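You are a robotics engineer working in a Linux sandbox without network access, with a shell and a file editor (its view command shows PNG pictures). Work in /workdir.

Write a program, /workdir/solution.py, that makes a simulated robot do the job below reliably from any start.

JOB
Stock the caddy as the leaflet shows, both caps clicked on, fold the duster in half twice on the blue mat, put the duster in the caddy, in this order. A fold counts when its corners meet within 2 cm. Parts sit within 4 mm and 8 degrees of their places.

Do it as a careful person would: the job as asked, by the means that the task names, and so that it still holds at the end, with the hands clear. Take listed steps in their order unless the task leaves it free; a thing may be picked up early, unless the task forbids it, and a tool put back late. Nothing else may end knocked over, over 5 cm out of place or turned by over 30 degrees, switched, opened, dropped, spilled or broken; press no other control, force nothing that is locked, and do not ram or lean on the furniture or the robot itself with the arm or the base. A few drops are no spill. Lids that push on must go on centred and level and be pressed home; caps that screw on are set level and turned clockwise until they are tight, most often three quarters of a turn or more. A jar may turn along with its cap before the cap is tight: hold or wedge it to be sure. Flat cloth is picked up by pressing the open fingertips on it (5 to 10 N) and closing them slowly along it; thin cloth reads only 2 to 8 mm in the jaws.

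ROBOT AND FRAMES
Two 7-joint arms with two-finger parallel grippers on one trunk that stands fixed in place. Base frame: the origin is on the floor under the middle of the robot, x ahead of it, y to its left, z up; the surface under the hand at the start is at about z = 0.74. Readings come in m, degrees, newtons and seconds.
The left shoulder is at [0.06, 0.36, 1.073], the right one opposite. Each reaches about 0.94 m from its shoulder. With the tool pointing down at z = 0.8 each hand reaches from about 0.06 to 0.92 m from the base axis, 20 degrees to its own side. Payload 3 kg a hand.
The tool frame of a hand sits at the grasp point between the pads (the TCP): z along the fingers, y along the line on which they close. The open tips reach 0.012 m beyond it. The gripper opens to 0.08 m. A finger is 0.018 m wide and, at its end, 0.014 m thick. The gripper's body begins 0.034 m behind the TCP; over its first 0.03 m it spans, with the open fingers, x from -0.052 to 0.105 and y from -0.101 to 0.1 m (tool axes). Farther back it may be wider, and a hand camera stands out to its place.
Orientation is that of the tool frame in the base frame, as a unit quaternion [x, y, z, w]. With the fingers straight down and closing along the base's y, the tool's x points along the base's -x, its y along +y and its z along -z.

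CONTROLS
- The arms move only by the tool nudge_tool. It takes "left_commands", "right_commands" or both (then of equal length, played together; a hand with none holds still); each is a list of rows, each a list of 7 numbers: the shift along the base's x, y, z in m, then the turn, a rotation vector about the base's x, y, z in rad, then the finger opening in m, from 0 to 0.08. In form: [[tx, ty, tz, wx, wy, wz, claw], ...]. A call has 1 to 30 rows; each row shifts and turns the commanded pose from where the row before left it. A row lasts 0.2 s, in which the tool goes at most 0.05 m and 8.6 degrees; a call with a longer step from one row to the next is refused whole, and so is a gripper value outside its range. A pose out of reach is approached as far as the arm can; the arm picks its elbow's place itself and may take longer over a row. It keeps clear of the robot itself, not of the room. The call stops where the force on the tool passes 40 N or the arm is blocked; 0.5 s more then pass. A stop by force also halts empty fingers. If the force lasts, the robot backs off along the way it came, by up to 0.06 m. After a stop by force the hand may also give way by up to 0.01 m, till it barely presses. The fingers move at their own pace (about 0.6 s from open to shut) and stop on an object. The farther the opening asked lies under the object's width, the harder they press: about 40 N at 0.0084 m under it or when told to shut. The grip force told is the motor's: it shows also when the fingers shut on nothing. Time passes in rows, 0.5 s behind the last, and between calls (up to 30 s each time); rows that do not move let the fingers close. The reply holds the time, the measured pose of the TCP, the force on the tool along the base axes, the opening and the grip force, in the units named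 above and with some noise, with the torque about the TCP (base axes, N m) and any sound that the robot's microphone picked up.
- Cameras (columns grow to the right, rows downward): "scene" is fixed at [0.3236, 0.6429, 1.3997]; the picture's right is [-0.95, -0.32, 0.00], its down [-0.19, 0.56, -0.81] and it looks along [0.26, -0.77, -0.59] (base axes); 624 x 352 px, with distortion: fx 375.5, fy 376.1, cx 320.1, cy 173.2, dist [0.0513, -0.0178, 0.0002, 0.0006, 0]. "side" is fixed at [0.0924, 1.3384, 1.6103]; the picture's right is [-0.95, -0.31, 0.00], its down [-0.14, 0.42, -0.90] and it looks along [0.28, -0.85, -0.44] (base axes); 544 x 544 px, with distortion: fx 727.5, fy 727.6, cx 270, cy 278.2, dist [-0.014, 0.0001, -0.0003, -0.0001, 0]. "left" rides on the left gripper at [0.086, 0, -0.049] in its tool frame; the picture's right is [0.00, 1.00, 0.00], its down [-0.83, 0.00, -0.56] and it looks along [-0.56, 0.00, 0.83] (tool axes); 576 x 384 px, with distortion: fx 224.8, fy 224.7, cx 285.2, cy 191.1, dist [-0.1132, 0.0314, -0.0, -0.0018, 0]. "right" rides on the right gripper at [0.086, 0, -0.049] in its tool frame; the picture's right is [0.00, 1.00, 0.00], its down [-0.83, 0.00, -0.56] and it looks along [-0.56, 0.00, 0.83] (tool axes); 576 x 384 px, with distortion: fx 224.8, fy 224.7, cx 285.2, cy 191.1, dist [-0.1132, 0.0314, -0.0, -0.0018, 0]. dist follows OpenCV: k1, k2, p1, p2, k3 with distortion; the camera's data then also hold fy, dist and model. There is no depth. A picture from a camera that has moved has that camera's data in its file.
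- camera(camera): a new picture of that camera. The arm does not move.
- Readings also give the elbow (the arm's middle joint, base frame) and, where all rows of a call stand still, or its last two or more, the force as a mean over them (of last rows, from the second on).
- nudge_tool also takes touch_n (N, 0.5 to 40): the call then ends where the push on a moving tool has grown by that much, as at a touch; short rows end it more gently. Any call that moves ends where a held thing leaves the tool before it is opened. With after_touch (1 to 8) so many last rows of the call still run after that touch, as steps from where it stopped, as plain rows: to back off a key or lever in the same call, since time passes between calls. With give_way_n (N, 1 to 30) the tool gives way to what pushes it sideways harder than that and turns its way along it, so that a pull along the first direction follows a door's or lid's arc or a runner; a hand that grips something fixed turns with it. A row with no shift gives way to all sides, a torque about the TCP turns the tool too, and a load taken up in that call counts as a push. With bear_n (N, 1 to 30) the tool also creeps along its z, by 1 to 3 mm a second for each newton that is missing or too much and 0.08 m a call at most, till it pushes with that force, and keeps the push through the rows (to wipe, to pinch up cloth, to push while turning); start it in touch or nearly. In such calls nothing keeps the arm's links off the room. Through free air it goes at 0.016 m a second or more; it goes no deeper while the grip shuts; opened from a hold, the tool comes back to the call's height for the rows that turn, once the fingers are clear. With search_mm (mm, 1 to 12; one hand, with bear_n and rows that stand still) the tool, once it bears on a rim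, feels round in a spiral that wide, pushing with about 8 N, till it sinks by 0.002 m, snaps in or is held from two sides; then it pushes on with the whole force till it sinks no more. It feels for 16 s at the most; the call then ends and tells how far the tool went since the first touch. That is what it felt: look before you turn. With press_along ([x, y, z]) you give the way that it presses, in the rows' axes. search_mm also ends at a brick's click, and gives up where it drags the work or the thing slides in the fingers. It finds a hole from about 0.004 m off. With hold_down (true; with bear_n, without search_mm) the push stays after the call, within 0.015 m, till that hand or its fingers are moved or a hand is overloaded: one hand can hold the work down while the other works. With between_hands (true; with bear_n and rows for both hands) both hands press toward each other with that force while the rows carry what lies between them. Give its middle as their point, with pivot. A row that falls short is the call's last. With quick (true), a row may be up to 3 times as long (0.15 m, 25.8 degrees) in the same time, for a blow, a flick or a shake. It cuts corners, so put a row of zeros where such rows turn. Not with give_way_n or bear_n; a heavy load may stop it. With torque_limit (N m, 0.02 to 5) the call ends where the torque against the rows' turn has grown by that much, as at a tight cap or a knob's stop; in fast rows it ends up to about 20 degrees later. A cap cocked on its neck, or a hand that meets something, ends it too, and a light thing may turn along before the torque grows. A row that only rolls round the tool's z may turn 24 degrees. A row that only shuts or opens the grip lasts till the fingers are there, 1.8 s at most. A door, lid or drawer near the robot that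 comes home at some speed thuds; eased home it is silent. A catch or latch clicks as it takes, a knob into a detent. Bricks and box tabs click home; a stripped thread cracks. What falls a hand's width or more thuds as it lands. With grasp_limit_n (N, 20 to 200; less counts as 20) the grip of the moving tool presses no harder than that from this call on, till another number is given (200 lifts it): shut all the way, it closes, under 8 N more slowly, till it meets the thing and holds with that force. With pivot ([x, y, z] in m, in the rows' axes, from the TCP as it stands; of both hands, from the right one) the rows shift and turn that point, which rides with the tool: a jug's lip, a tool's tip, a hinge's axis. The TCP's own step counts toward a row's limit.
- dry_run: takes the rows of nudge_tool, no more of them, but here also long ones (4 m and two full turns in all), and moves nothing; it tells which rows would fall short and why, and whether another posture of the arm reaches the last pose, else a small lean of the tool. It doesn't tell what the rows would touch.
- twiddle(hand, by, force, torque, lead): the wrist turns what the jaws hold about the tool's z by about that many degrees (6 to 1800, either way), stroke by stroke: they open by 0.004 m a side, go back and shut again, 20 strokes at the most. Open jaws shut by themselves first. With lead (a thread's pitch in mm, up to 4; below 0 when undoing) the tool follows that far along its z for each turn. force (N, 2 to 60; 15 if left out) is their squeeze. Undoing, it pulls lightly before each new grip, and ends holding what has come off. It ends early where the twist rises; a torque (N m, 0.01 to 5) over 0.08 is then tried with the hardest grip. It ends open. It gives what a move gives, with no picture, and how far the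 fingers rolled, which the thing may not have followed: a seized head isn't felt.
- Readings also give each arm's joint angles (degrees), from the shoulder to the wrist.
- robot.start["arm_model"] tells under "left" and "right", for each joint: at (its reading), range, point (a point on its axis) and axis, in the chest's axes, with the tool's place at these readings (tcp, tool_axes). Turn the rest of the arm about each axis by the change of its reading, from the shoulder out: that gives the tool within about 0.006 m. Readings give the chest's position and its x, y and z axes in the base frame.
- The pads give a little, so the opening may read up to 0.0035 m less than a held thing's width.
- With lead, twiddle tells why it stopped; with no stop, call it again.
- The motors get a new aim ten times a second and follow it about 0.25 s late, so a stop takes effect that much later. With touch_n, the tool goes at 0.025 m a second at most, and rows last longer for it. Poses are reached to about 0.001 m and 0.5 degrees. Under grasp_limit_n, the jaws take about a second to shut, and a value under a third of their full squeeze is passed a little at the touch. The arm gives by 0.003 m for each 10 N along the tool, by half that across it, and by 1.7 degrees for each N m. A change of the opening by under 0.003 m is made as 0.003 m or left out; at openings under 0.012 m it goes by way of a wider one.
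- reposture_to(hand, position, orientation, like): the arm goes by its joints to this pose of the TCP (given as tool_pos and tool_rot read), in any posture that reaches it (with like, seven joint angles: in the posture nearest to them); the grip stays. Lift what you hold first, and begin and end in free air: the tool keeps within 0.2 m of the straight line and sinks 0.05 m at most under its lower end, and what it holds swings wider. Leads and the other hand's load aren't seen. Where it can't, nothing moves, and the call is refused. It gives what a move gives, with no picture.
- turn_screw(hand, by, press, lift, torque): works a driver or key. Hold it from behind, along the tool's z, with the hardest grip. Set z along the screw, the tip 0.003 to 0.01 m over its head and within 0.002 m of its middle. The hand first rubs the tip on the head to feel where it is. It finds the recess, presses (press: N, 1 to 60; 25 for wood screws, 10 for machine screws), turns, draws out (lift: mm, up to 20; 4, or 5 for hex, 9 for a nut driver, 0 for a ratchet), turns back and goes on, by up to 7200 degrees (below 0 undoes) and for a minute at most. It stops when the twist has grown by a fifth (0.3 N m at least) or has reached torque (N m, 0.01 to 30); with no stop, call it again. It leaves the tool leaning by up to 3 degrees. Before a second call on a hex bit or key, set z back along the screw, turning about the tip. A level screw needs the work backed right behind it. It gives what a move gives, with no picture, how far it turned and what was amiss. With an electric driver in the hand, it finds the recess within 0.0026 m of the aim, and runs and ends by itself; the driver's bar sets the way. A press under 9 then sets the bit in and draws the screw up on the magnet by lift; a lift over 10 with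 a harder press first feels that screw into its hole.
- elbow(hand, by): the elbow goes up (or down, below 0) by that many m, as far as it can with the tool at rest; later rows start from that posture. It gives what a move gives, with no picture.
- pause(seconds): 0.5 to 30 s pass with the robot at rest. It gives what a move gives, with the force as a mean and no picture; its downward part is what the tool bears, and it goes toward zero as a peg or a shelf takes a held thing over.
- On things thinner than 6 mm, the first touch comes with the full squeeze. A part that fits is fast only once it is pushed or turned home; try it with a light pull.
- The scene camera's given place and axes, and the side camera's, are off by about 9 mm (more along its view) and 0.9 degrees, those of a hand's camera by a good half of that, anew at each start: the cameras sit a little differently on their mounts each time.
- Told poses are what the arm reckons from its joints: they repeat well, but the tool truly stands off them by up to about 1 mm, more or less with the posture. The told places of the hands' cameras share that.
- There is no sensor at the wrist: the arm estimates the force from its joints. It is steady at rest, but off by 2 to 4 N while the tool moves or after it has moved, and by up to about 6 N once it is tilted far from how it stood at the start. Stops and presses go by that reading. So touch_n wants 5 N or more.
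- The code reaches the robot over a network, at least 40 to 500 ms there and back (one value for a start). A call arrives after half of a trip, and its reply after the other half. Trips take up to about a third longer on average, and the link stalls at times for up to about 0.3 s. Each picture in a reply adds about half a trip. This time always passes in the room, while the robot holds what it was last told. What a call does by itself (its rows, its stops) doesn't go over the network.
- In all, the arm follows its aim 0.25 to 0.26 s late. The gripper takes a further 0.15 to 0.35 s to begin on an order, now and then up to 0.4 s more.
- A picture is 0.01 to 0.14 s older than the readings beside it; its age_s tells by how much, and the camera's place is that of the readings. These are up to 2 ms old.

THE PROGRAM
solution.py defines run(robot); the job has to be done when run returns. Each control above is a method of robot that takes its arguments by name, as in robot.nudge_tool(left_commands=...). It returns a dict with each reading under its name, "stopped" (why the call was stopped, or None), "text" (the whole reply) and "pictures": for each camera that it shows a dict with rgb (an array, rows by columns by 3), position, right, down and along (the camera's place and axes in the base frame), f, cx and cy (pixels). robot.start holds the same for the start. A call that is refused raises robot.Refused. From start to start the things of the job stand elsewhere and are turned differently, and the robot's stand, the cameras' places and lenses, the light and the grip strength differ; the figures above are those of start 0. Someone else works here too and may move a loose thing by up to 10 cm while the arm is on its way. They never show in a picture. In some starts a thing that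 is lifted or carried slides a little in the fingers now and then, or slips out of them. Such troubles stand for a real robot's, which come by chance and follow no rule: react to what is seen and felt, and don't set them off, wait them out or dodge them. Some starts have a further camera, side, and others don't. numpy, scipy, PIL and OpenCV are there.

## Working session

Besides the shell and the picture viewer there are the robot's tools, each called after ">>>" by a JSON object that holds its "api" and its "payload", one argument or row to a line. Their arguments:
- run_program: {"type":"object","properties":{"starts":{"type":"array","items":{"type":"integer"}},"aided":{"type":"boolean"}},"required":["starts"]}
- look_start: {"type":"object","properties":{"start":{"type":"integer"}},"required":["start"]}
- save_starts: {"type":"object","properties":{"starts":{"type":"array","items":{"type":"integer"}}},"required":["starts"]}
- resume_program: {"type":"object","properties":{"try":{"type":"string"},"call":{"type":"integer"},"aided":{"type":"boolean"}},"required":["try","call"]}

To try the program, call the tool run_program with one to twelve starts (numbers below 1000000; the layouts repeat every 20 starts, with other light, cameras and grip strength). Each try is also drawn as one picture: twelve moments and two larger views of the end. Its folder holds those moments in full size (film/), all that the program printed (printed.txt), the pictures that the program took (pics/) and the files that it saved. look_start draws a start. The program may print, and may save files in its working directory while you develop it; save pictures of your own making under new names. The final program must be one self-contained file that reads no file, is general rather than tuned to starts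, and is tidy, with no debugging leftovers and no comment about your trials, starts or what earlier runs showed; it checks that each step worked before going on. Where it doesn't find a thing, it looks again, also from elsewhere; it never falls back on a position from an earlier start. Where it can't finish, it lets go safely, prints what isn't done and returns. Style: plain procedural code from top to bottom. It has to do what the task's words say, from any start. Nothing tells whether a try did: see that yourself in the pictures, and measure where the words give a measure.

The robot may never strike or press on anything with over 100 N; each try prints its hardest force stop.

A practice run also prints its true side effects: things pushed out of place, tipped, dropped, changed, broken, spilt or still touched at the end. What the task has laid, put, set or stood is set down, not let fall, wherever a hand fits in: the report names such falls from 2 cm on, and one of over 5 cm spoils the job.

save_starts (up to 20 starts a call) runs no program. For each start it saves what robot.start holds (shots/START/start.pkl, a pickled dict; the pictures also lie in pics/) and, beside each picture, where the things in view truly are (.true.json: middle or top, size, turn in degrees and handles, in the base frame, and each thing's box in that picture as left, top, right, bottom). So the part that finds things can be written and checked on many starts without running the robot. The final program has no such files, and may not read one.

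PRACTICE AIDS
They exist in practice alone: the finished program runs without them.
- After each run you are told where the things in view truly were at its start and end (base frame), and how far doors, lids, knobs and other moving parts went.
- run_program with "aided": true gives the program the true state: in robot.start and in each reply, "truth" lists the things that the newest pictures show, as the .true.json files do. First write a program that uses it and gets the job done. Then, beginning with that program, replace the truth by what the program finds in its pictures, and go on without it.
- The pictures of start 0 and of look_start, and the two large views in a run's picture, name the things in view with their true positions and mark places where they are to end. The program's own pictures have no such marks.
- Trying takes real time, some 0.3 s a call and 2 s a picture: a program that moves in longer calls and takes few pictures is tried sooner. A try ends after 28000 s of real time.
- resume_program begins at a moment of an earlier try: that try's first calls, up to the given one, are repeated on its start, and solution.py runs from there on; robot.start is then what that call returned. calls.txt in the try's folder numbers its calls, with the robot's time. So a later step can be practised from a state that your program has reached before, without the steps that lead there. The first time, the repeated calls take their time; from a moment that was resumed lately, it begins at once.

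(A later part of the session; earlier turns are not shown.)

```bash
cd /workdir && ls && wc -l src/* && cat src/a_motion.py src/b_vision.py
```

```text
__pycache__
b.sh
cm.py
dev.py
l.sh
mont.py
pics
pm.py
prof.py
runs
shots
sm.py
solution.py
src
src_bak1
start0
t1.py
t2.py
t3.py
t4.py
t5.py
t6.py
t7.py
t8.py
v
  138 src/a_motion.py
  182 src/b_vision.py
  268 src/c_things.py
  383 src/d_stock.py
  371 src/e_cloth.py
  151 src/f_fold.py
   11 src/t_all.py
    8 src/t_cloth.py
   73 src/t_common.py
   12 src/t_elbow.py
    9 src/t_fold.py
   10 src/t_stock.py
 1616 total
"""Stocks the cleaning caddy, spreads and folds the duster and lays it in the caddy."""
import cv2
import numpy as np
from scipy import ndimage
from scipy.optimize import least_squares
from scipy.spatial.transform import Rotation

TABLE = 0.74
UP = np.array([0.0, 0.0, 1.0])
DOWN = Rotation.from_quat([0, 1, 0, 0])
OPEN = 0.08
TIP = 0.012                      # from the TCP to the fingertips
HANDS = ("left", "right")
SHOULDERS = {"left": np.array([0.06, 0.36, 1.073]), "right": np.array([0.06, -0.36, 1.073])}


# ---------------------------------------------------------------- moving the hands

def at(xy, height):
    """The point that lies so high above the table."""
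    return np.array([xy[0], xy[1], TABLE + height])


def unit(v):
    return np.asarray(v, float) / max(np.linalg.norm(v), 1e-9)


def heading(degrees):
    return np.array([np.cos(np.radians(degrees)), np.sin(np.radians(degrees))])


def bearing(v):
    return np.degrees(np.arctan2(v[1], v[0]))


def wrap(degrees, period=360):
    return (degrees + period / 2) % period - period / 2


def facing(yaw, lean=0.0, roll=0.0):
    """Fingers down and the camera looking toward yaw; lean swings the fingertips that way."""
    return Rotation.from_euler("ZYX", [yaw, -lean, roll], degrees=True) * DOWN


def tool_pos(job, hand):
    return np.array(job["now"][hand + "_tool_pos"])


def tool_rot(job, hand):
    return Rotation.from_quat(job["now"][hand + "_tool_rot"])


def tool_angles(job, hand):
    """The yaw, lean and roll that facing() takes."""
    yaw, pitch, roll = (tool_rot(job, hand) * DOWN.inv()).as_euler("ZYX", degrees=True)
    middle = middle_yaw(hand, tool_pos(job, hand))
    return np.array([middle + wrap(yaw - middle), -pitch, roll])


def middle_yaw(hand, place):
    """The yaw at which the last joint is in the middle of its range."""
    return bearing(place[:2] - SHOULDERS[hand][:2]) + (45 if hand == "right" else -45)


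def jaw_width(job, hand):
    return job["now"][hand + "_gripper_width"]


def tool_force(job, hand):
    return np.array(job["now"][hand + "_wrist_force"])


def play(job, rows, **options):
    """Plays rows ({hand: rows}) in as many calls as it takes; returns why they stopped, or None."""
    count = len(next(iter(rows.values())))
    for first in range(0, count, 30):
        commands = {hand + "_commands": [[float(v) for v in row] for row in own[first:first + 30]]
                    for hand, own in rows.items()}
        job["now"] = job["robot"].nudge_tool(**commands, **options)
        for hand in rows:
            job["claw"][hand] = commands[hand + "_commands"][-1][6]
        job["heard"] += str(job["now"].get("heard", ""))
        if job["now"]["stopped"]:
            return job["now"]["stopped"]
    return None


def follow(job, paths, step=0.04, claw=None, rest=0, **options):
    """Leads the hands together through their waypoints, {hand: [(place, angles or None), ...]}."""
    rows = {hand: [] for hand in paths}
    place = {hand: tool_pos(job, hand) for hand in paths}
    angles = {hand: tool_angles(job, hand) for hand in paths}
    opening = {hand: job["claw"][hand] if claw is None else claw for hand in paths}
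    for leg in zip(*paths.values()):
        shift, turn = {}, {}
        for hand, (goal, goal_angles) in zip(paths, leg):
            shift[hand] = goal - place[hand]
            turn[hand] = np.zeros(3)
            if goal_angles is not None:
                turn[hand] = np.append(goal_angles, [0, 0])[:3] - angles[hand]
        count = int(max(max(np.linalg.norm(shift[h]) / step, np.abs(turn[h]).sum() / 8.2) for h in paths)) + 1
        for hand in paths:
            for _ in range(count):
                before = facing(*angles[hand])
                angles[hand] = angles[hand] + turn[hand] / count
                swing = (facing(*angles[hand]) * before.inv()).as_rotvec()
                rows[hand].append([*shift[hand] / count, *swing, opening[hand]])
            place[hand] = place[hand] + shift[hand]
    for hand in paths:
        rows[hand] += [[0] * 6 + [opening[hand]]] * rest
    return play(job, rows, **options)


def move(job, hand, place, angles=None, **options):
    return follow(job, {hand: [(np.asarray(place, float), angles)]}, **options)


def shift(job, hand, by, **options):
    return move(job, hand, tool_pos(job, hand) + by, **options)


def set_claw(job, hands, opening, rows=2, **options):
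    return play(job, {hand: [[0] * 6 + [opening]] * rows for hand in hands}, **options)


def tuck_elbow(job, hand):
    """Brings the elbow back where it has swung to a side; the tool stays."""
    outward = 1 if hand == "right" else -1
    joints = np.array(job["now"][hand + "_joint angles"], float)
    if -28 < outward * joints[2] < 9:
        return None
    joints[[0, 2]] += (joints[2] + 12 * outward) * np.array([1, -1])
    try:
        job["now"] = job["robot"].reposture_to(hand=hand, position=tool_pos(job, hand).tolist(),
                                               orientation=tool_rot(job, hand).as_quat().tolist(), like=joints.tolist())
    except job["robot"].Refused:
        return None
    return job["now"]["stopped"]


# ---------------------------------------------------------------- pictures

CAMERA_PLACE = np.array([0.086, 0.0, -0.0487])   # of a hand's camera, in the tool frame
CAMERA_TURN = Rotation.from_euler("ZYX", [90, 0, -34.23], degrees=True)

# log(red / green) and log(blue / green) of each colour, and how far each may stray
TINTS = {
    "blue": (-0.25, 0.20, 0.08, 0.08), "grey": (0.02, -0.05, 0.10, 0.12),
    "teal": (-0.48, 0.08, 0.17, 0.09), "lilac": (-0.14, 0.19, 0.06, 0.09),
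    "green": (-0.70, -0.43, 0.27, 0.18), "red": (1.05, 0.08, 0.45, 0.22),
    "orange": (0.68, -0.90, 0.22, 0.40),
}


def make_view(job, camera, picture):
    """A picture with its camera's place and its colours balanced on the blue mat."""
    rgb = picture["rgb"].astype(np.float32)
    logs = np.log(cv2.GaussianBlur(rgb, (0, 0), 1.0) + 4)
    tint = logs[..., ::2] - logs[..., 1:2]
    light = logs.mean(axis=2)
    bluish = (tint[..., 0] < -0.12) & (tint[..., 1] > 0.08)
    if bluish.mean() > 0.04:
        job["balance"][camera] = (np.median(tint[bluish], axis=0) - TINTS["blue"][:2], np.median(light[bluish]))
    cast, mat_light = job["balance"].get(camera, (0.0, np.median(light)))
    tint = (tint - cast).astype(np.float32)
    light = light - mat_light
    masks = {name: 1 / (1 + (((tint[..., 0] - a) / da) ** 2 + ((tint[..., 1] - b) / db) ** 2) ** 2)
             for name, (a, b, da, db) in TINTS.items()}
    masks["white"] = masks["grey"] * np.clip((light + 0.45) / 0.4, 0, 1)
    masks["dark"] = masks["grey"] * np.clip(-light / 0.25, 0, 1)
    masks["yellow"] = (np.clip((-0.3 - tint[..., 1]) / 0.2, 0, 1) * (tint[..., 0] > -0.05)
                       * (tint[..., 0] < 0.05 - 0.3 * tint[..., 1]))
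    masks["black"] = np.clip((-0.35 - light) / 0.3, 0, 1) * (np.abs(tint - (0.1, -0.05)).max(axis=2) < 0.22)
    masks["edge"] = cv2.GaussianBlur(np.minimum(ndimage.gaussian_gradient_magnitude(light, 1.0) / 0.03, 1), (0, 0), 1.5)
    told = {"place": np.array(picture["position"], float),
            "axes": np.array([picture["right"], picture["down"], picture["along"]], float)}
    lens = np.array([[picture["f"], 0, picture["cx"]], [0, picture.get("fy", picture["f"]), picture["cy"]], [0, 0, 1]])
    view = {"told": told, "lens": lens, "dist": np.array(picture.get("dist", np.zeros(5)), float),
            "smooth": cv2.GaussianBlur(rgb, (0, 0), 0.7), "tint": tint, "light": light, "masks": masks}
    view = mounted(view, job["mount"][camera])
    masks["seen"] = clear_of_fingers(job, camera, view)
    return view


def mounted(view, mount):
    """The view with its camera shifted (mm) and turned (degrees) on its mount."""
    told = view["told"]
    return {**view, "place": told["place"] + mount[:3] / 1000 @ told["axes"],
            "axes": Rotation.from_rotvec(mount[3:], degrees=True).as_matrix() @ told["axes"]}


def clear_of_fingers(job, hand, view):
    """1 where the hand's own fingers are not in its camera's way."""
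    clear = np.ones(view["light"].shape, np.float32)
    half = jaw_width(job, hand) / 2
    for side in (-1, 1):
        finger = [(x, side * (half + y), z) for x in (-0.011, 0.011)
                  for y, z in ((-0.001, 0.014), (0.016, 0.014), (0.03, -0.04), (-0.001, -0.04))]
        outline = project(view, tool_pos(job, hand) + tool_rot(job, hand).apply(finger))
        cv2.fillConvexPoly(clear, cv2.convexHull(outline.astype(np.int32)), 0)
    return clear


def look(job, hand):
    """A new view of the hand's camera, whose place also tells where the tool has come to rest."""
    picture = job["robot"].camera(camera=hand)["pictures"][hand]
    turn = Rotation.from_matrix(np.array([picture["right"], picture["down"], picture["along"]], float).T) * CAMERA_TURN.inv()
    job["now"] = {**job["now"], hand + "_tool_pos": picture["position"] - turn.apply(CAMERA_PLACE), hand + "_tool_rot": turn.as_quat()}
    return make_view(job, hand, picture)


def project(view, points):
    """The pixels of points; those behind or far beside the camera land outside the picture."""
    local = (points - view["place"]) @ view["axes"].T
    depth = np.maximum(local[..., 2], 1e-4)
    x, y = np.clip(local[..., 0] / depth, -3, 3), np.clip(local[..., 1] / depth, -3, 3)
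    k1, k2, p1, p2, k3 = view["dist"]
    rr = x * x + y * y
    gain = 1 + rr * (k1 + rr * (k2 + rr * k3))
    lens = view["lens"]
    return np.stack([lens[0, 0] * (x * gain + 2 * p1 * x * y + p2 * (rr + 2 * x * x)) + lens[0, 2],
                     lens[1, 1] * (y * gain + 2 * p2 * x * y + p1 * (rr + 2 * y * y)) + lens[1, 2]], axis=-1)


def sample(image, pixels):
    """The image's values at a two-dimensional array of pixels, 0 outside it."""
    pixels = pixels.astype(np.float32)
    return np.concatenate([cv2.remap(image, pixels[i:i + 30000], None, cv2.INTER_LINEAR)
                           for i in range(0, len(pixels), 30000)])


def placed(points, poses):
    """Points of a thing (heights from the table) at each of its poses (x, y, yaw)."""
    points, poses = np.asarray(points, float), np.asarray(poses, float)[..., None, :]
    cos, sin = np.cos(np.radians(poses[..., 2])), np.sin(np.radians(poses[..., 2]))
    x = poses[..., 0] + cos * points[:, 0] - sin * points[:, 1]
    y = poses[..., 1] + sin * points[:, 0] + cos * points[:, 1]
    return np.stack([x, y, np.broadcast_to(TABLE + points[:, 2], x.shape)], axis=-1)


def grid(*ranges):
    return np.stack(np.meshgrid(*ranges, indexing="ij"), axis=-1).reshape(-1, len(ranges)).astype(float)


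def colour_match(view, pattern):
    """How well a pattern, [(colour, points for each pose), ...], shows at each pose, and how much is in sight."""
    match, sight = 1.0, 1.0
    for colour, points in pattern:
        pixels = project(view, points)
        seen = sample(view["masks"]["seen"], pixels)
        shown = (sample(view["masks"][colour.removeprefix("not ")], pixels) * seen).sum(axis=1) / (seen.sum(axis=1) + 1e-3)
        if colour.startswith("not "):
            match = match * (1 - shown)
        else:
            match, sight = match * shown, np.minimum(sight, seen.mean(axis=1))
    return match ** (2 / len(pattern)), sight


def best_pose(rate, middle, span, step, rounds=3):
    """The best rated pose on a grid that is refined round by round, and its rating."""
    middle, span, step = (np.array(v, float) for v in (middle, span, step))
    for _ in range(rounds):
        poses = middle + grid(*[s * np.arange(-round(w / s), round(w / s) + 1) for w, s in zip(span, step)])
        rating = rate(poses)
        near_best = (rating >= 0.99 * rating.max()) & np.all(np.abs(poses - poses[rating.argmax()]) <= 3 * step, axis=1)
        middle, span, step = poses[near_best].mean(axis=0), np.minimum(span, 1.2 * step), 0.4 * step
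    return middle, rating.max()


def find_pattern(views, pattern, middle, span, step, rounds=3):
    def rate(poses):
        posed = [(colour, placed(points, poses)) for colour, points in pattern]
        match, sight = np.array([colour_match(view, posed) for view in views]).transpose(1, 0, 2)
        return (match * sight).sum(axis=0) / np.maximum(sight.sum(axis=0), 0.5)
    return best_pose(rate, middle, span, step, rounds)


def nearby_edges(view, points, tangents, visible, reach):
    """For each point of an outline the picture's edge next to it: its pixel, normal and weight."""
    pixels = project(view, points)
    along = project(view, points + 1e-4 * tangents) - pixels
    along /= np.linalg.norm(along, axis=1, keepdims=True) + 1e-12
    normals = along[:, ::-1] * (1, -1)
    steps = np.arange(-reach - 1, reach + 1.01, 0.25)
    lines = pixels[:, None] + steps[:, None] * normals[:, None]
    colours = sum(sample(view["smooth"], lines + k * along[:, None]) for k in (-1.5, 0, 1.5)) / 3
    slope = ndimage.gaussian_filter1d(colours, 2.0, axis=1, order=1, mode="nearest") * 4
    grey = slope.mean(axis=2, keepdims=True)
    strength = np.sqrt(grey[..., 0] ** 2 + 4 * ((slope - grey) ** 2).sum(axis=2))
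    peaks = (strength >= np.roll(strength, 1, 1)) & (strength >= np.roll(strength, -1, 1)) & (np.abs(steps) <= reach)
    best = (strength * peaks * np.exp(-0.5 * (steps / reach) ** 2)).argmax(axis=1).clip(1, len(steps) - 2)
    before, top, after = (strength[np.arange(len(best)), best + k] for k in (-1, 0, 1))
    offset = steps[best] + 0.125 * np.clip((after - before) / np.maximum(2 * top - before - after, 1e-6), -1, 1)
    height, width = view["light"].shape
    inside = np.all((lines[:, [0, -1]] > 2) & (lines[:, [0, -1]] < (width - 3, height - 3)), axis=(1, 2))
    weights = np.clip((top - 1.0) / 3, 0, 1) * peaks.any(axis=1) * inside * visible
    return pixels + offset[:, None] * normals, normals, weights, inside * visible


def fit_outlines(outlines, start, spread, reaches=(5, 3, 2)):
    """Fits values so that outlines(values), [(view, points, tangents, visible), ...], lie on edges.

    Returns the values and the share of the outlines in sight that found an edge."""
    values = start = np.array(start, float)

    def misses(trial):
        return np.concatenate([((project(view, points) - pixels) * normals).sum(axis=1)
                               for (view, points, _, _), (pixels, normals, _, _) in zip(outlines(trial), edges)])

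    def costs(scaled):
        miss = misses(start + scaled * spread)
        soft = reach / 4
        return np.append(weights * np.sign(miss) * soft * np.sqrt(np.log1p((miss / soft) ** 2)), 0.5 * scaled)

    for reach in reaches:
        edges = [nearby_edges(*outline, reach) for outline in outlines(values)]
        weights = np.concatenate([edge[2] for edge in edges])
        values = start + spread * least_squares(costs, (values - start) / spread, method="lm", max_nfev=150).x
    in_sight = sum(edge[3].sum() for edge in edges)
    return values, ((np.abs(misses(values)) < 1.0) & (weights > 0.1)).sum() / max(in_sight, 20)
```

```bash
cd /workdir && cat src/c_things.py
```

```text
# ---------------------------------------------------------------- the things on the mat

MAT_SIZE = np.array([0.692, 0.717])
LEAFLET_HALF = 0.21
LEAFLET_RISE = np.array([0.134, 0.0, 0.265])     # from the foot of the board to its top

# The caddy's frame: the middle of the block with the holes, x away from the tray.
BLOCK_HALF = (0.032, 0.092)
BLOCK_TOP = 0.024
FLOOR = 0.004
TRAY_MIDDLE = -0.124
HOLES = [(0.066, 0.0168), (0.015, 0.0138), (-0.031, 0.0108), (-0.072, 0.0098)]     # y and radius

# In the leaflet's order, lengths in mm. bands: colour, from, to, radius; walls: from, to, radius;
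# rings (edges on the near side) and crowns (edges on the far side): height, radius.
PARTS = {
    "screen spray": {
        "hole": 0, "radius": 16, "height": 96, "grip": 64,
        "bands": [("teal", 53, 68, 16), ("white", 28, 48, 16), ("white", 80, 93, 5)],
        "walls": [(4, 64, 16.1), (76, 82, 9.5), (85, 94, 6)],
        "rings": [(1, 15.5), (26, 16), (50, 16), (74.2, 9.5)], "crowns": [(96, 5.5)]},
    "spray cap": {
        "on": "screen spray", "seat": 74, "radius": 12.5, "height": 26, "grip": 17,
        "bands": [("orange", 8, 22, 11), ("orange", 26, 26, -7)],
        "walls": [(2, 24, 12.5)], "rings": [(0, 12.5), (25.8, 11.8)], "crowns": [(25.5, 12.1)]},
    "swab tube": {
        "hole": 1, "radius": 13, "height": 71, "grip": 54,
        "bands": [("green", 31, 57, 13), ("white", 64, 70, 8)],
        "walls": [(4, 60, 13.1), (64, 68, 10.7)], "rings": [(1, 12.5), (28, 13), (60, 13)], "crowns": []},
    "tube cap": {
        "on": "swab tube", "seat": 62, "radius": 13.5, "height": 17, "grip": 14,
        "bands": [("green", 6, 14, 12), ("green", 17, 17, -8)],
        "walls": [(2, 15, 13.5)], "rings": [(0, 13.5), (16.8, 12.8)], "crowns": [(16.5, 13.1)]},
    "dusting brush": {
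        "hole": 2, "radius": 10, "height": 75, "grip": 44,
        "bands": [("red", 12, 36, 10), ("black", 56, 70, 8)],
        "walls": [(4, 46, 10)], "rings": [(1, 9.5), (40, 10)], "crowns": []},
    "key cleaner": {
        "hole": 3, "radius": 9, "height": 80, "grip": 58,
        "bands": [("lilac", 22, 52, 9), ("white", 63, 77, 7)],
        "walls": [(4, 77, 9)], "rings": [(0, 8.5), (58, 9)], "crowns": [(80, 7.7)]},
}


def find_mat(views, rough=None):
    """The mat's near right corner and its yaw."""
    def border(inset):
        ahead, across = np.linspace(0.03, 0.33, 8), np.linspace(0.03, MAT_SIZE[1] - 0.03, 16)
        return np.vstack([grid(inset, across, 0), grid(ahead, inset, 0), grid(ahead, MAT_SIZE[1] - inset, 0)])

    def pattern(insets):
        return [("blue", border(np.array(insets))), ("not blue", border(-np.array(insets)))]

    if rough is None:
        rough, _ = find_pattern(views, pattern([0.02]), (0.4, -0.5, 0), (0.36, 0.36, 16), (0.02, 0.02, 4), 1)
    return find_pattern(views, pattern([0.003, 0.008, 0.016]), rough, (0.024, 0.024, 4), (0.006, 0.006, 1), 2)


def on_mat(job, points):
    """Points as distances from the mat's near edge and from its right edge."""
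    mat = job["mat"]
    return (np.asarray(points)[..., :2] - mat[:2]) @ np.array([heading(mat[2]), heading(mat[2] + 90)]).T


def mat_point(job, ahead, left):
    return placed([(ahead, left, 0)], job["mat"])[0, :2]


def board_points(across, up):
    return np.array([(0, y, 0) + k * LEAFLET_RISE for y in across for k in up])


def find_leaflet(job, views):
    """The middle of the foot of the leaflet's board, and its yaw."""
    def pattern(insets):
        insets, across, up = np.array(insets), np.linspace(-0.18, 0.18, 7), (0.05, 0.12, 0.2)
        return [("grey", board_points(across, insets / 0.3)), ("blue", grid(-insets, across, 0)),
                ("grey", board_points(np.append(insets - LEAFLET_HALF, LEAFLET_HALF - insets), up)),
                ("not white", board_points(np.append(-insets - LEAFLET_HALF, LEAFLET_HALF + insets), up))]

    middle = (*mat_point(job, 0.44, 0.38), job["mat"][2])
    rough, _ = find_pattern(views, pattern([0.016]), middle, (0.16, 0.2, 20), (0.015, 0.015, 4), 1)
    return find_pattern(views, pattern([0.002, 0.006, 0.012]), rough, (0.02, 0.02, 4), (0.005, 0.005, 1), 2)


def find_caddy(views, middle, span):
    def pattern(inset):
        x, y = BLOCK_HALF
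        back = TRAY_MIDDLE - y
        around = np.vstack([grid(np.linspace(back, x, 6), (-y - inset, y + inset), 0.012),
                            grid((back - inset, x + inset), np.linspace(-y, y, 5), 0.012)])
        return [("dark", grid((inset - x, x - inset), np.linspace(inset - y, y - inset, 5), BLOCK_TOP)),
                ("white", grid(TRAY_MIDDLE + np.array([-0.06, 0, 0.06]), (-0.06, 0, 0.06), FLOOR)),
                ("not grey", around)]

    rough, _ = find_pattern(views, pattern(0.018), middle, span, (0.02, 0.02, 12), 2)
    return find_pattern(views, pattern(0.01) + pattern(0.004), rough, (0.012, 0.012, 6), (0.004, 0.004, 2), 2)


def hidden_by_parts(job, view, points, but=None):
    """Which points lie behind one of the standing parts."""
    hidden = np.zeros(len(points), bool)
    rays = view["place"] - points
    for name, (foot, axis) in job["parts"].items():
        if axis[2] > 0.5 and but not in (name, PARTS[name].get("on")) and name != PARTS.get(but, {}).get("on"):
            share = np.clip(((foot - points)[:, :2] * rays[:, :2]).sum(1) / (rays[:, :2] ** 2).sum(1), 0, 1)
            limit = (foot[2] + PARTS[name]["height"] / 1000 - points[:, 2]) / rays[:, 2]
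            nearest = points + np.minimum(share, limit)[:, None] * rays
            gap = np.linalg.norm((nearest - foot)[:, :2], axis=1)
            hidden |= (limit > 0) & (gap < PARTS[name]["radius"] / 1000 + 0.003)
    return hidden


def hull_of(name, foot, axis):
    """Points all round a part."""
    side = unit(np.cross(axis, (0.6, 0.0, 0.8)))
    return np.array([foot + (z * axis + PARTS[name]["radius"] * heading(turn) @ [side, np.cross(axis, side)]) / 1000
                     for z in np.linspace(0, PARTS[name]["height"], 6) for turn in range(0, 360, 30)])


def past_others(job, view, name):
    """The view without what the other known parts cover."""
    seen = view["masks"]["seen"].copy()
    for other, pose in job["parts"].items():
        hull = hull_of(other, *pose)
        if other != name and np.all((hull - view["place"]) @ view["axes"][2] > 0.01):
            cv2.fillConvexPoly(seen, cv2.convexHull(project(view, hull).astype(np.int32)), 0)
    return {**view, "masks": {**view["masks"], "seen": seen}}


def caddy_outline(view, pose):
    """The rims of the holes and those edges of the block that stand against the mat."""
    turn = np.linspace(0, 2 * np.pi, 24, endpoint=False)
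    ring = np.c_[np.cos(turn), np.sin(turn), 0 * turn]
    x, y = BLOCK_HALF
    points = [(0, middle, BLOCK_TOP) + radius * ring for middle, radius in HOLES]
    outward = [ring] * len(HOLES)
    for edge, normal in ((grid(x, np.linspace(0.008 - y, y - 0.008, 24), BLOCK_TOP), (1, 0, 0)),
                         (grid(np.linspace(0.008 - x, x - 0.008, 10), y, BLOCK_TOP), (0, 1, 0)),
                         (grid(np.linspace(0.008 - x, x - 0.008, 10), -y, BLOCK_TOP), (0, -1, 0))):
        points.append(edge)
        outward.append(np.tile(normal, (len(edge), 1)))
    points = placed(np.vstack(points), pose)
    outward = Rotation.from_euler("z", pose[2], degrees=True).apply(np.vstack(outward))
    visible = ((view["place"] - points) * outward).sum(axis=1) < -0.01
    visible[:len(HOLES) * len(turn)] = True
    return view, points, np.cross(UP, outward), visible


def unhidden(job, outline, but=None):
    """Which points of an outline neither the fingers nor other parts cover."""
    view, points = outline[:2]
    return (sample(view["masks"]["seen"], project(view, points)[None])[0] > 0.5) & ~hidden_by_parts(job, view, points, but)


def match_holes(view, rough):
    """The caddy's pose near a rough one at which the rims of its holes lie on the view's edges."""
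    rims = caddy_outline(view, np.zeros(3))[1][:24 * len(HOLES)] - TABLE * UP
    plain = grid((-0.024, 0.024), np.linspace(-0.08, 0.08, 12), BLOCK_TOP)
    return find_pattern([view], [("edge", rims), ("not edge", plain), ("dark", plain)], rough, (0.03, 0.03, 9), (0.002, 0.002, 1.5), 2)[0]


def fit_caddy(job, view, pose):
    """The caddy's exact pose and the share of its outline that fits."""
    clear = caddy_outline(view, pose)[3] & unhidden(job, caddy_outline(view, pose))
    return fit_outlines(lambda values: [(*caddy_outline(view, values)[:3], clear)], pose, np.array([0.01, 0.01, 5]))


def calibrate(job, views, rough):
    """The caddy's pose and the camera's mount on which the views agree, and the share of the outline that fits."""
    def disagreement(values):
        return np.concatenate([project(mounted(view, np.append(values[3:], np.zeros(4))), placed(holes, values[:3]))
                               - project(view, placed(holes, own)) for view, own in zip(views, poses)]).ravel()

    def outlines(values):
        return [(*caddy_outline(mounted(view, values[3:]), values[:3])[:3], visible) for view, visible in zip(views, clear)]

    holes = [(0, y, BLOCK_TOP) for y, _ in HOLES]
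    poses = [match_holes(view, rough) for view in views]
    clear = [caddy_outline(view, own)[3] & unhidden(job, caddy_outline(view, own)) for view, own in zip(views, poses)]
    start = least_squares(disagreement, [*rough, 0, 0], x_scale=(0.001, 0.001, 1, 1, 1), loss="soft_l1").x
    return fit_outlines(outlines, np.append(start, np.zeros(4)), np.array([0.01, 0.01, 5, 4, 4, 5, 0.4, 0.4, 0.4]), (7, 5, 3, 2, 2))


def part_pattern(name):
    """Where the colours of a standing part show to a camera that lies toward x."""
    pattern = [(colour, np.array([(*radius * heading(turn), z) for z in np.linspace(low, high, 3)
                                  for turn in (-35, 0, 35)]) / 1000)
               for colour, low, high, radius in PARTS[name]["bands"]]
    colour, low, high, _ = PARTS[name]["bands"][0]
    beside = PARTS[name]["radius"] + 8
    return pattern + [("not " + colour, grid(0, y, (low, high)) / 1000) for y in (-beside, beside)]


def rate_part(views, name, feet, axes):
    """How much the views look like the part with each foot and axis, and how many of them can tell."""
    feet, axes = np.broadcast_arrays(np.atleast_2d(feet), axes)
    total, count = 0.0, 0.0
    for view in views:
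        toward = view["place"] - feet
        side = np.cross(axes, toward)
        slant = np.linalg.norm(side, axis=1) / np.linalg.norm(toward, axis=1)
        side /= np.linalg.norm(side, axis=1, keepdims=True) + 1e-9
        frames = np.stack([np.cross(side, axes), side, axes], axis=1)
        match, sight = colour_match(view, [(colour, feet[:, None] + points @ frames) for colour, points in part_pattern(name)])
        weight = (sight > 0.7) * (1.0 if "on" in PARTS[name] else np.clip((slant - 0.15) / 0.15, 0, 1))
        total, count = total + match * weight, count + weight
    return total / np.maximum(count, min(len(views), 2)), count


def part_outline(view, name, foot, axis):
    """The outline of a round part and the edges between its colours."""
    part = PARTS[name]
    toward = view["place"] - foot
    toward = toward - (toward @ axis) * axis
    front = unit(toward)
    side = np.cross(axis, front)
    points, tangents = [], []

    def horizon(radius):
        return np.arccos(min(radius / 1000 / np.linalg.norm(toward), 0.95))

    def add(heights, radius, turns, upright):
        heights, turns = np.broadcast_arrays(heights, turns)
        outward = np.outer(np.cos(turns), front) + np.outer(np.sin(turns), side)
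        points.append(foot + (np.outer(heights, axis) + radius * outward) / 1000)
        tangents.append(np.tile(axis, (len(turns), 1)) if upright else np.cross(axis, outward))

    for low, high, radius in part["walls"]:
        for sign in (-1, 1):
            add(np.linspace(low, high, (high - low) // 3 + 2), radius, sign * horizon(radius), True)
    for height, radius in part["rings"]:
        add(height, radius, np.linspace(-0.85, 0.85, 13) * horizon(radius), False)
    for height, radius in part["crowns"]:
        add(height, radius, np.pi + np.linspace(-0.8, 0.8, 13) * (np.pi - horizon(radius)), False)
    return view, np.vstack(points), np.vstack(tangents)


def fit_part(job, views, name, pose_of, starts, spread, above=0.0):
    """The foot and axis, pose_of(values), that fit the edges above a height best, and the share that fits."""
    fits = []
    for start in starts:
        first = [part_outline(view, name, *pose_of(start)) for view in views]
        clear = [unhidden(job, outline, name) & (outline[1][:, 2] > TABLE + above - 0.001) for outline in first]
        fits.append(fit_outlines(
            lambda values: [(*part_outline(view, name, *pose_of(values)), seen) for view, seen in zip(views, clear)],
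            start, np.array(spread)))
    values, share = max(fits, key=lambda fit: fit[1])
    return pose_of(values), share


def find_standing(job, views, name, middle, span):
    """Where near the middle the part most likely stands on the mat: its pose and a rating."""
    views = [past_others(job, view, name) for view in views]

    def rate(places):
        inside = np.all((on_mat(job, places) > 0) & (on_mat(job, places) < MAT_SIZE), axis=1)
        return inside * rate_part(views, name, np.c_[places, np.full(len(places), TABLE)], UP)[0]

    place, rating = best_pose(rate, middle[:2], (span, span), (0.006, 0.006))
    nearest = sorted(views, key=lambda view: np.linalg.norm(view["place"] - at(place, 0))
                     - rate_part([view], name, at(place, 0), UP)[0][0])[:3]
    away = unit(place - nearest[0]["place"][:2])
    pose, share = fit_part(job, nearest, name, lambda xy: (at(xy, 0), UP),
                           [place + k * away for k in (0, -0.004, 0.004)], (0.005, 0.005))
    return pose, rating * min(1.0, share / 0.6)
```

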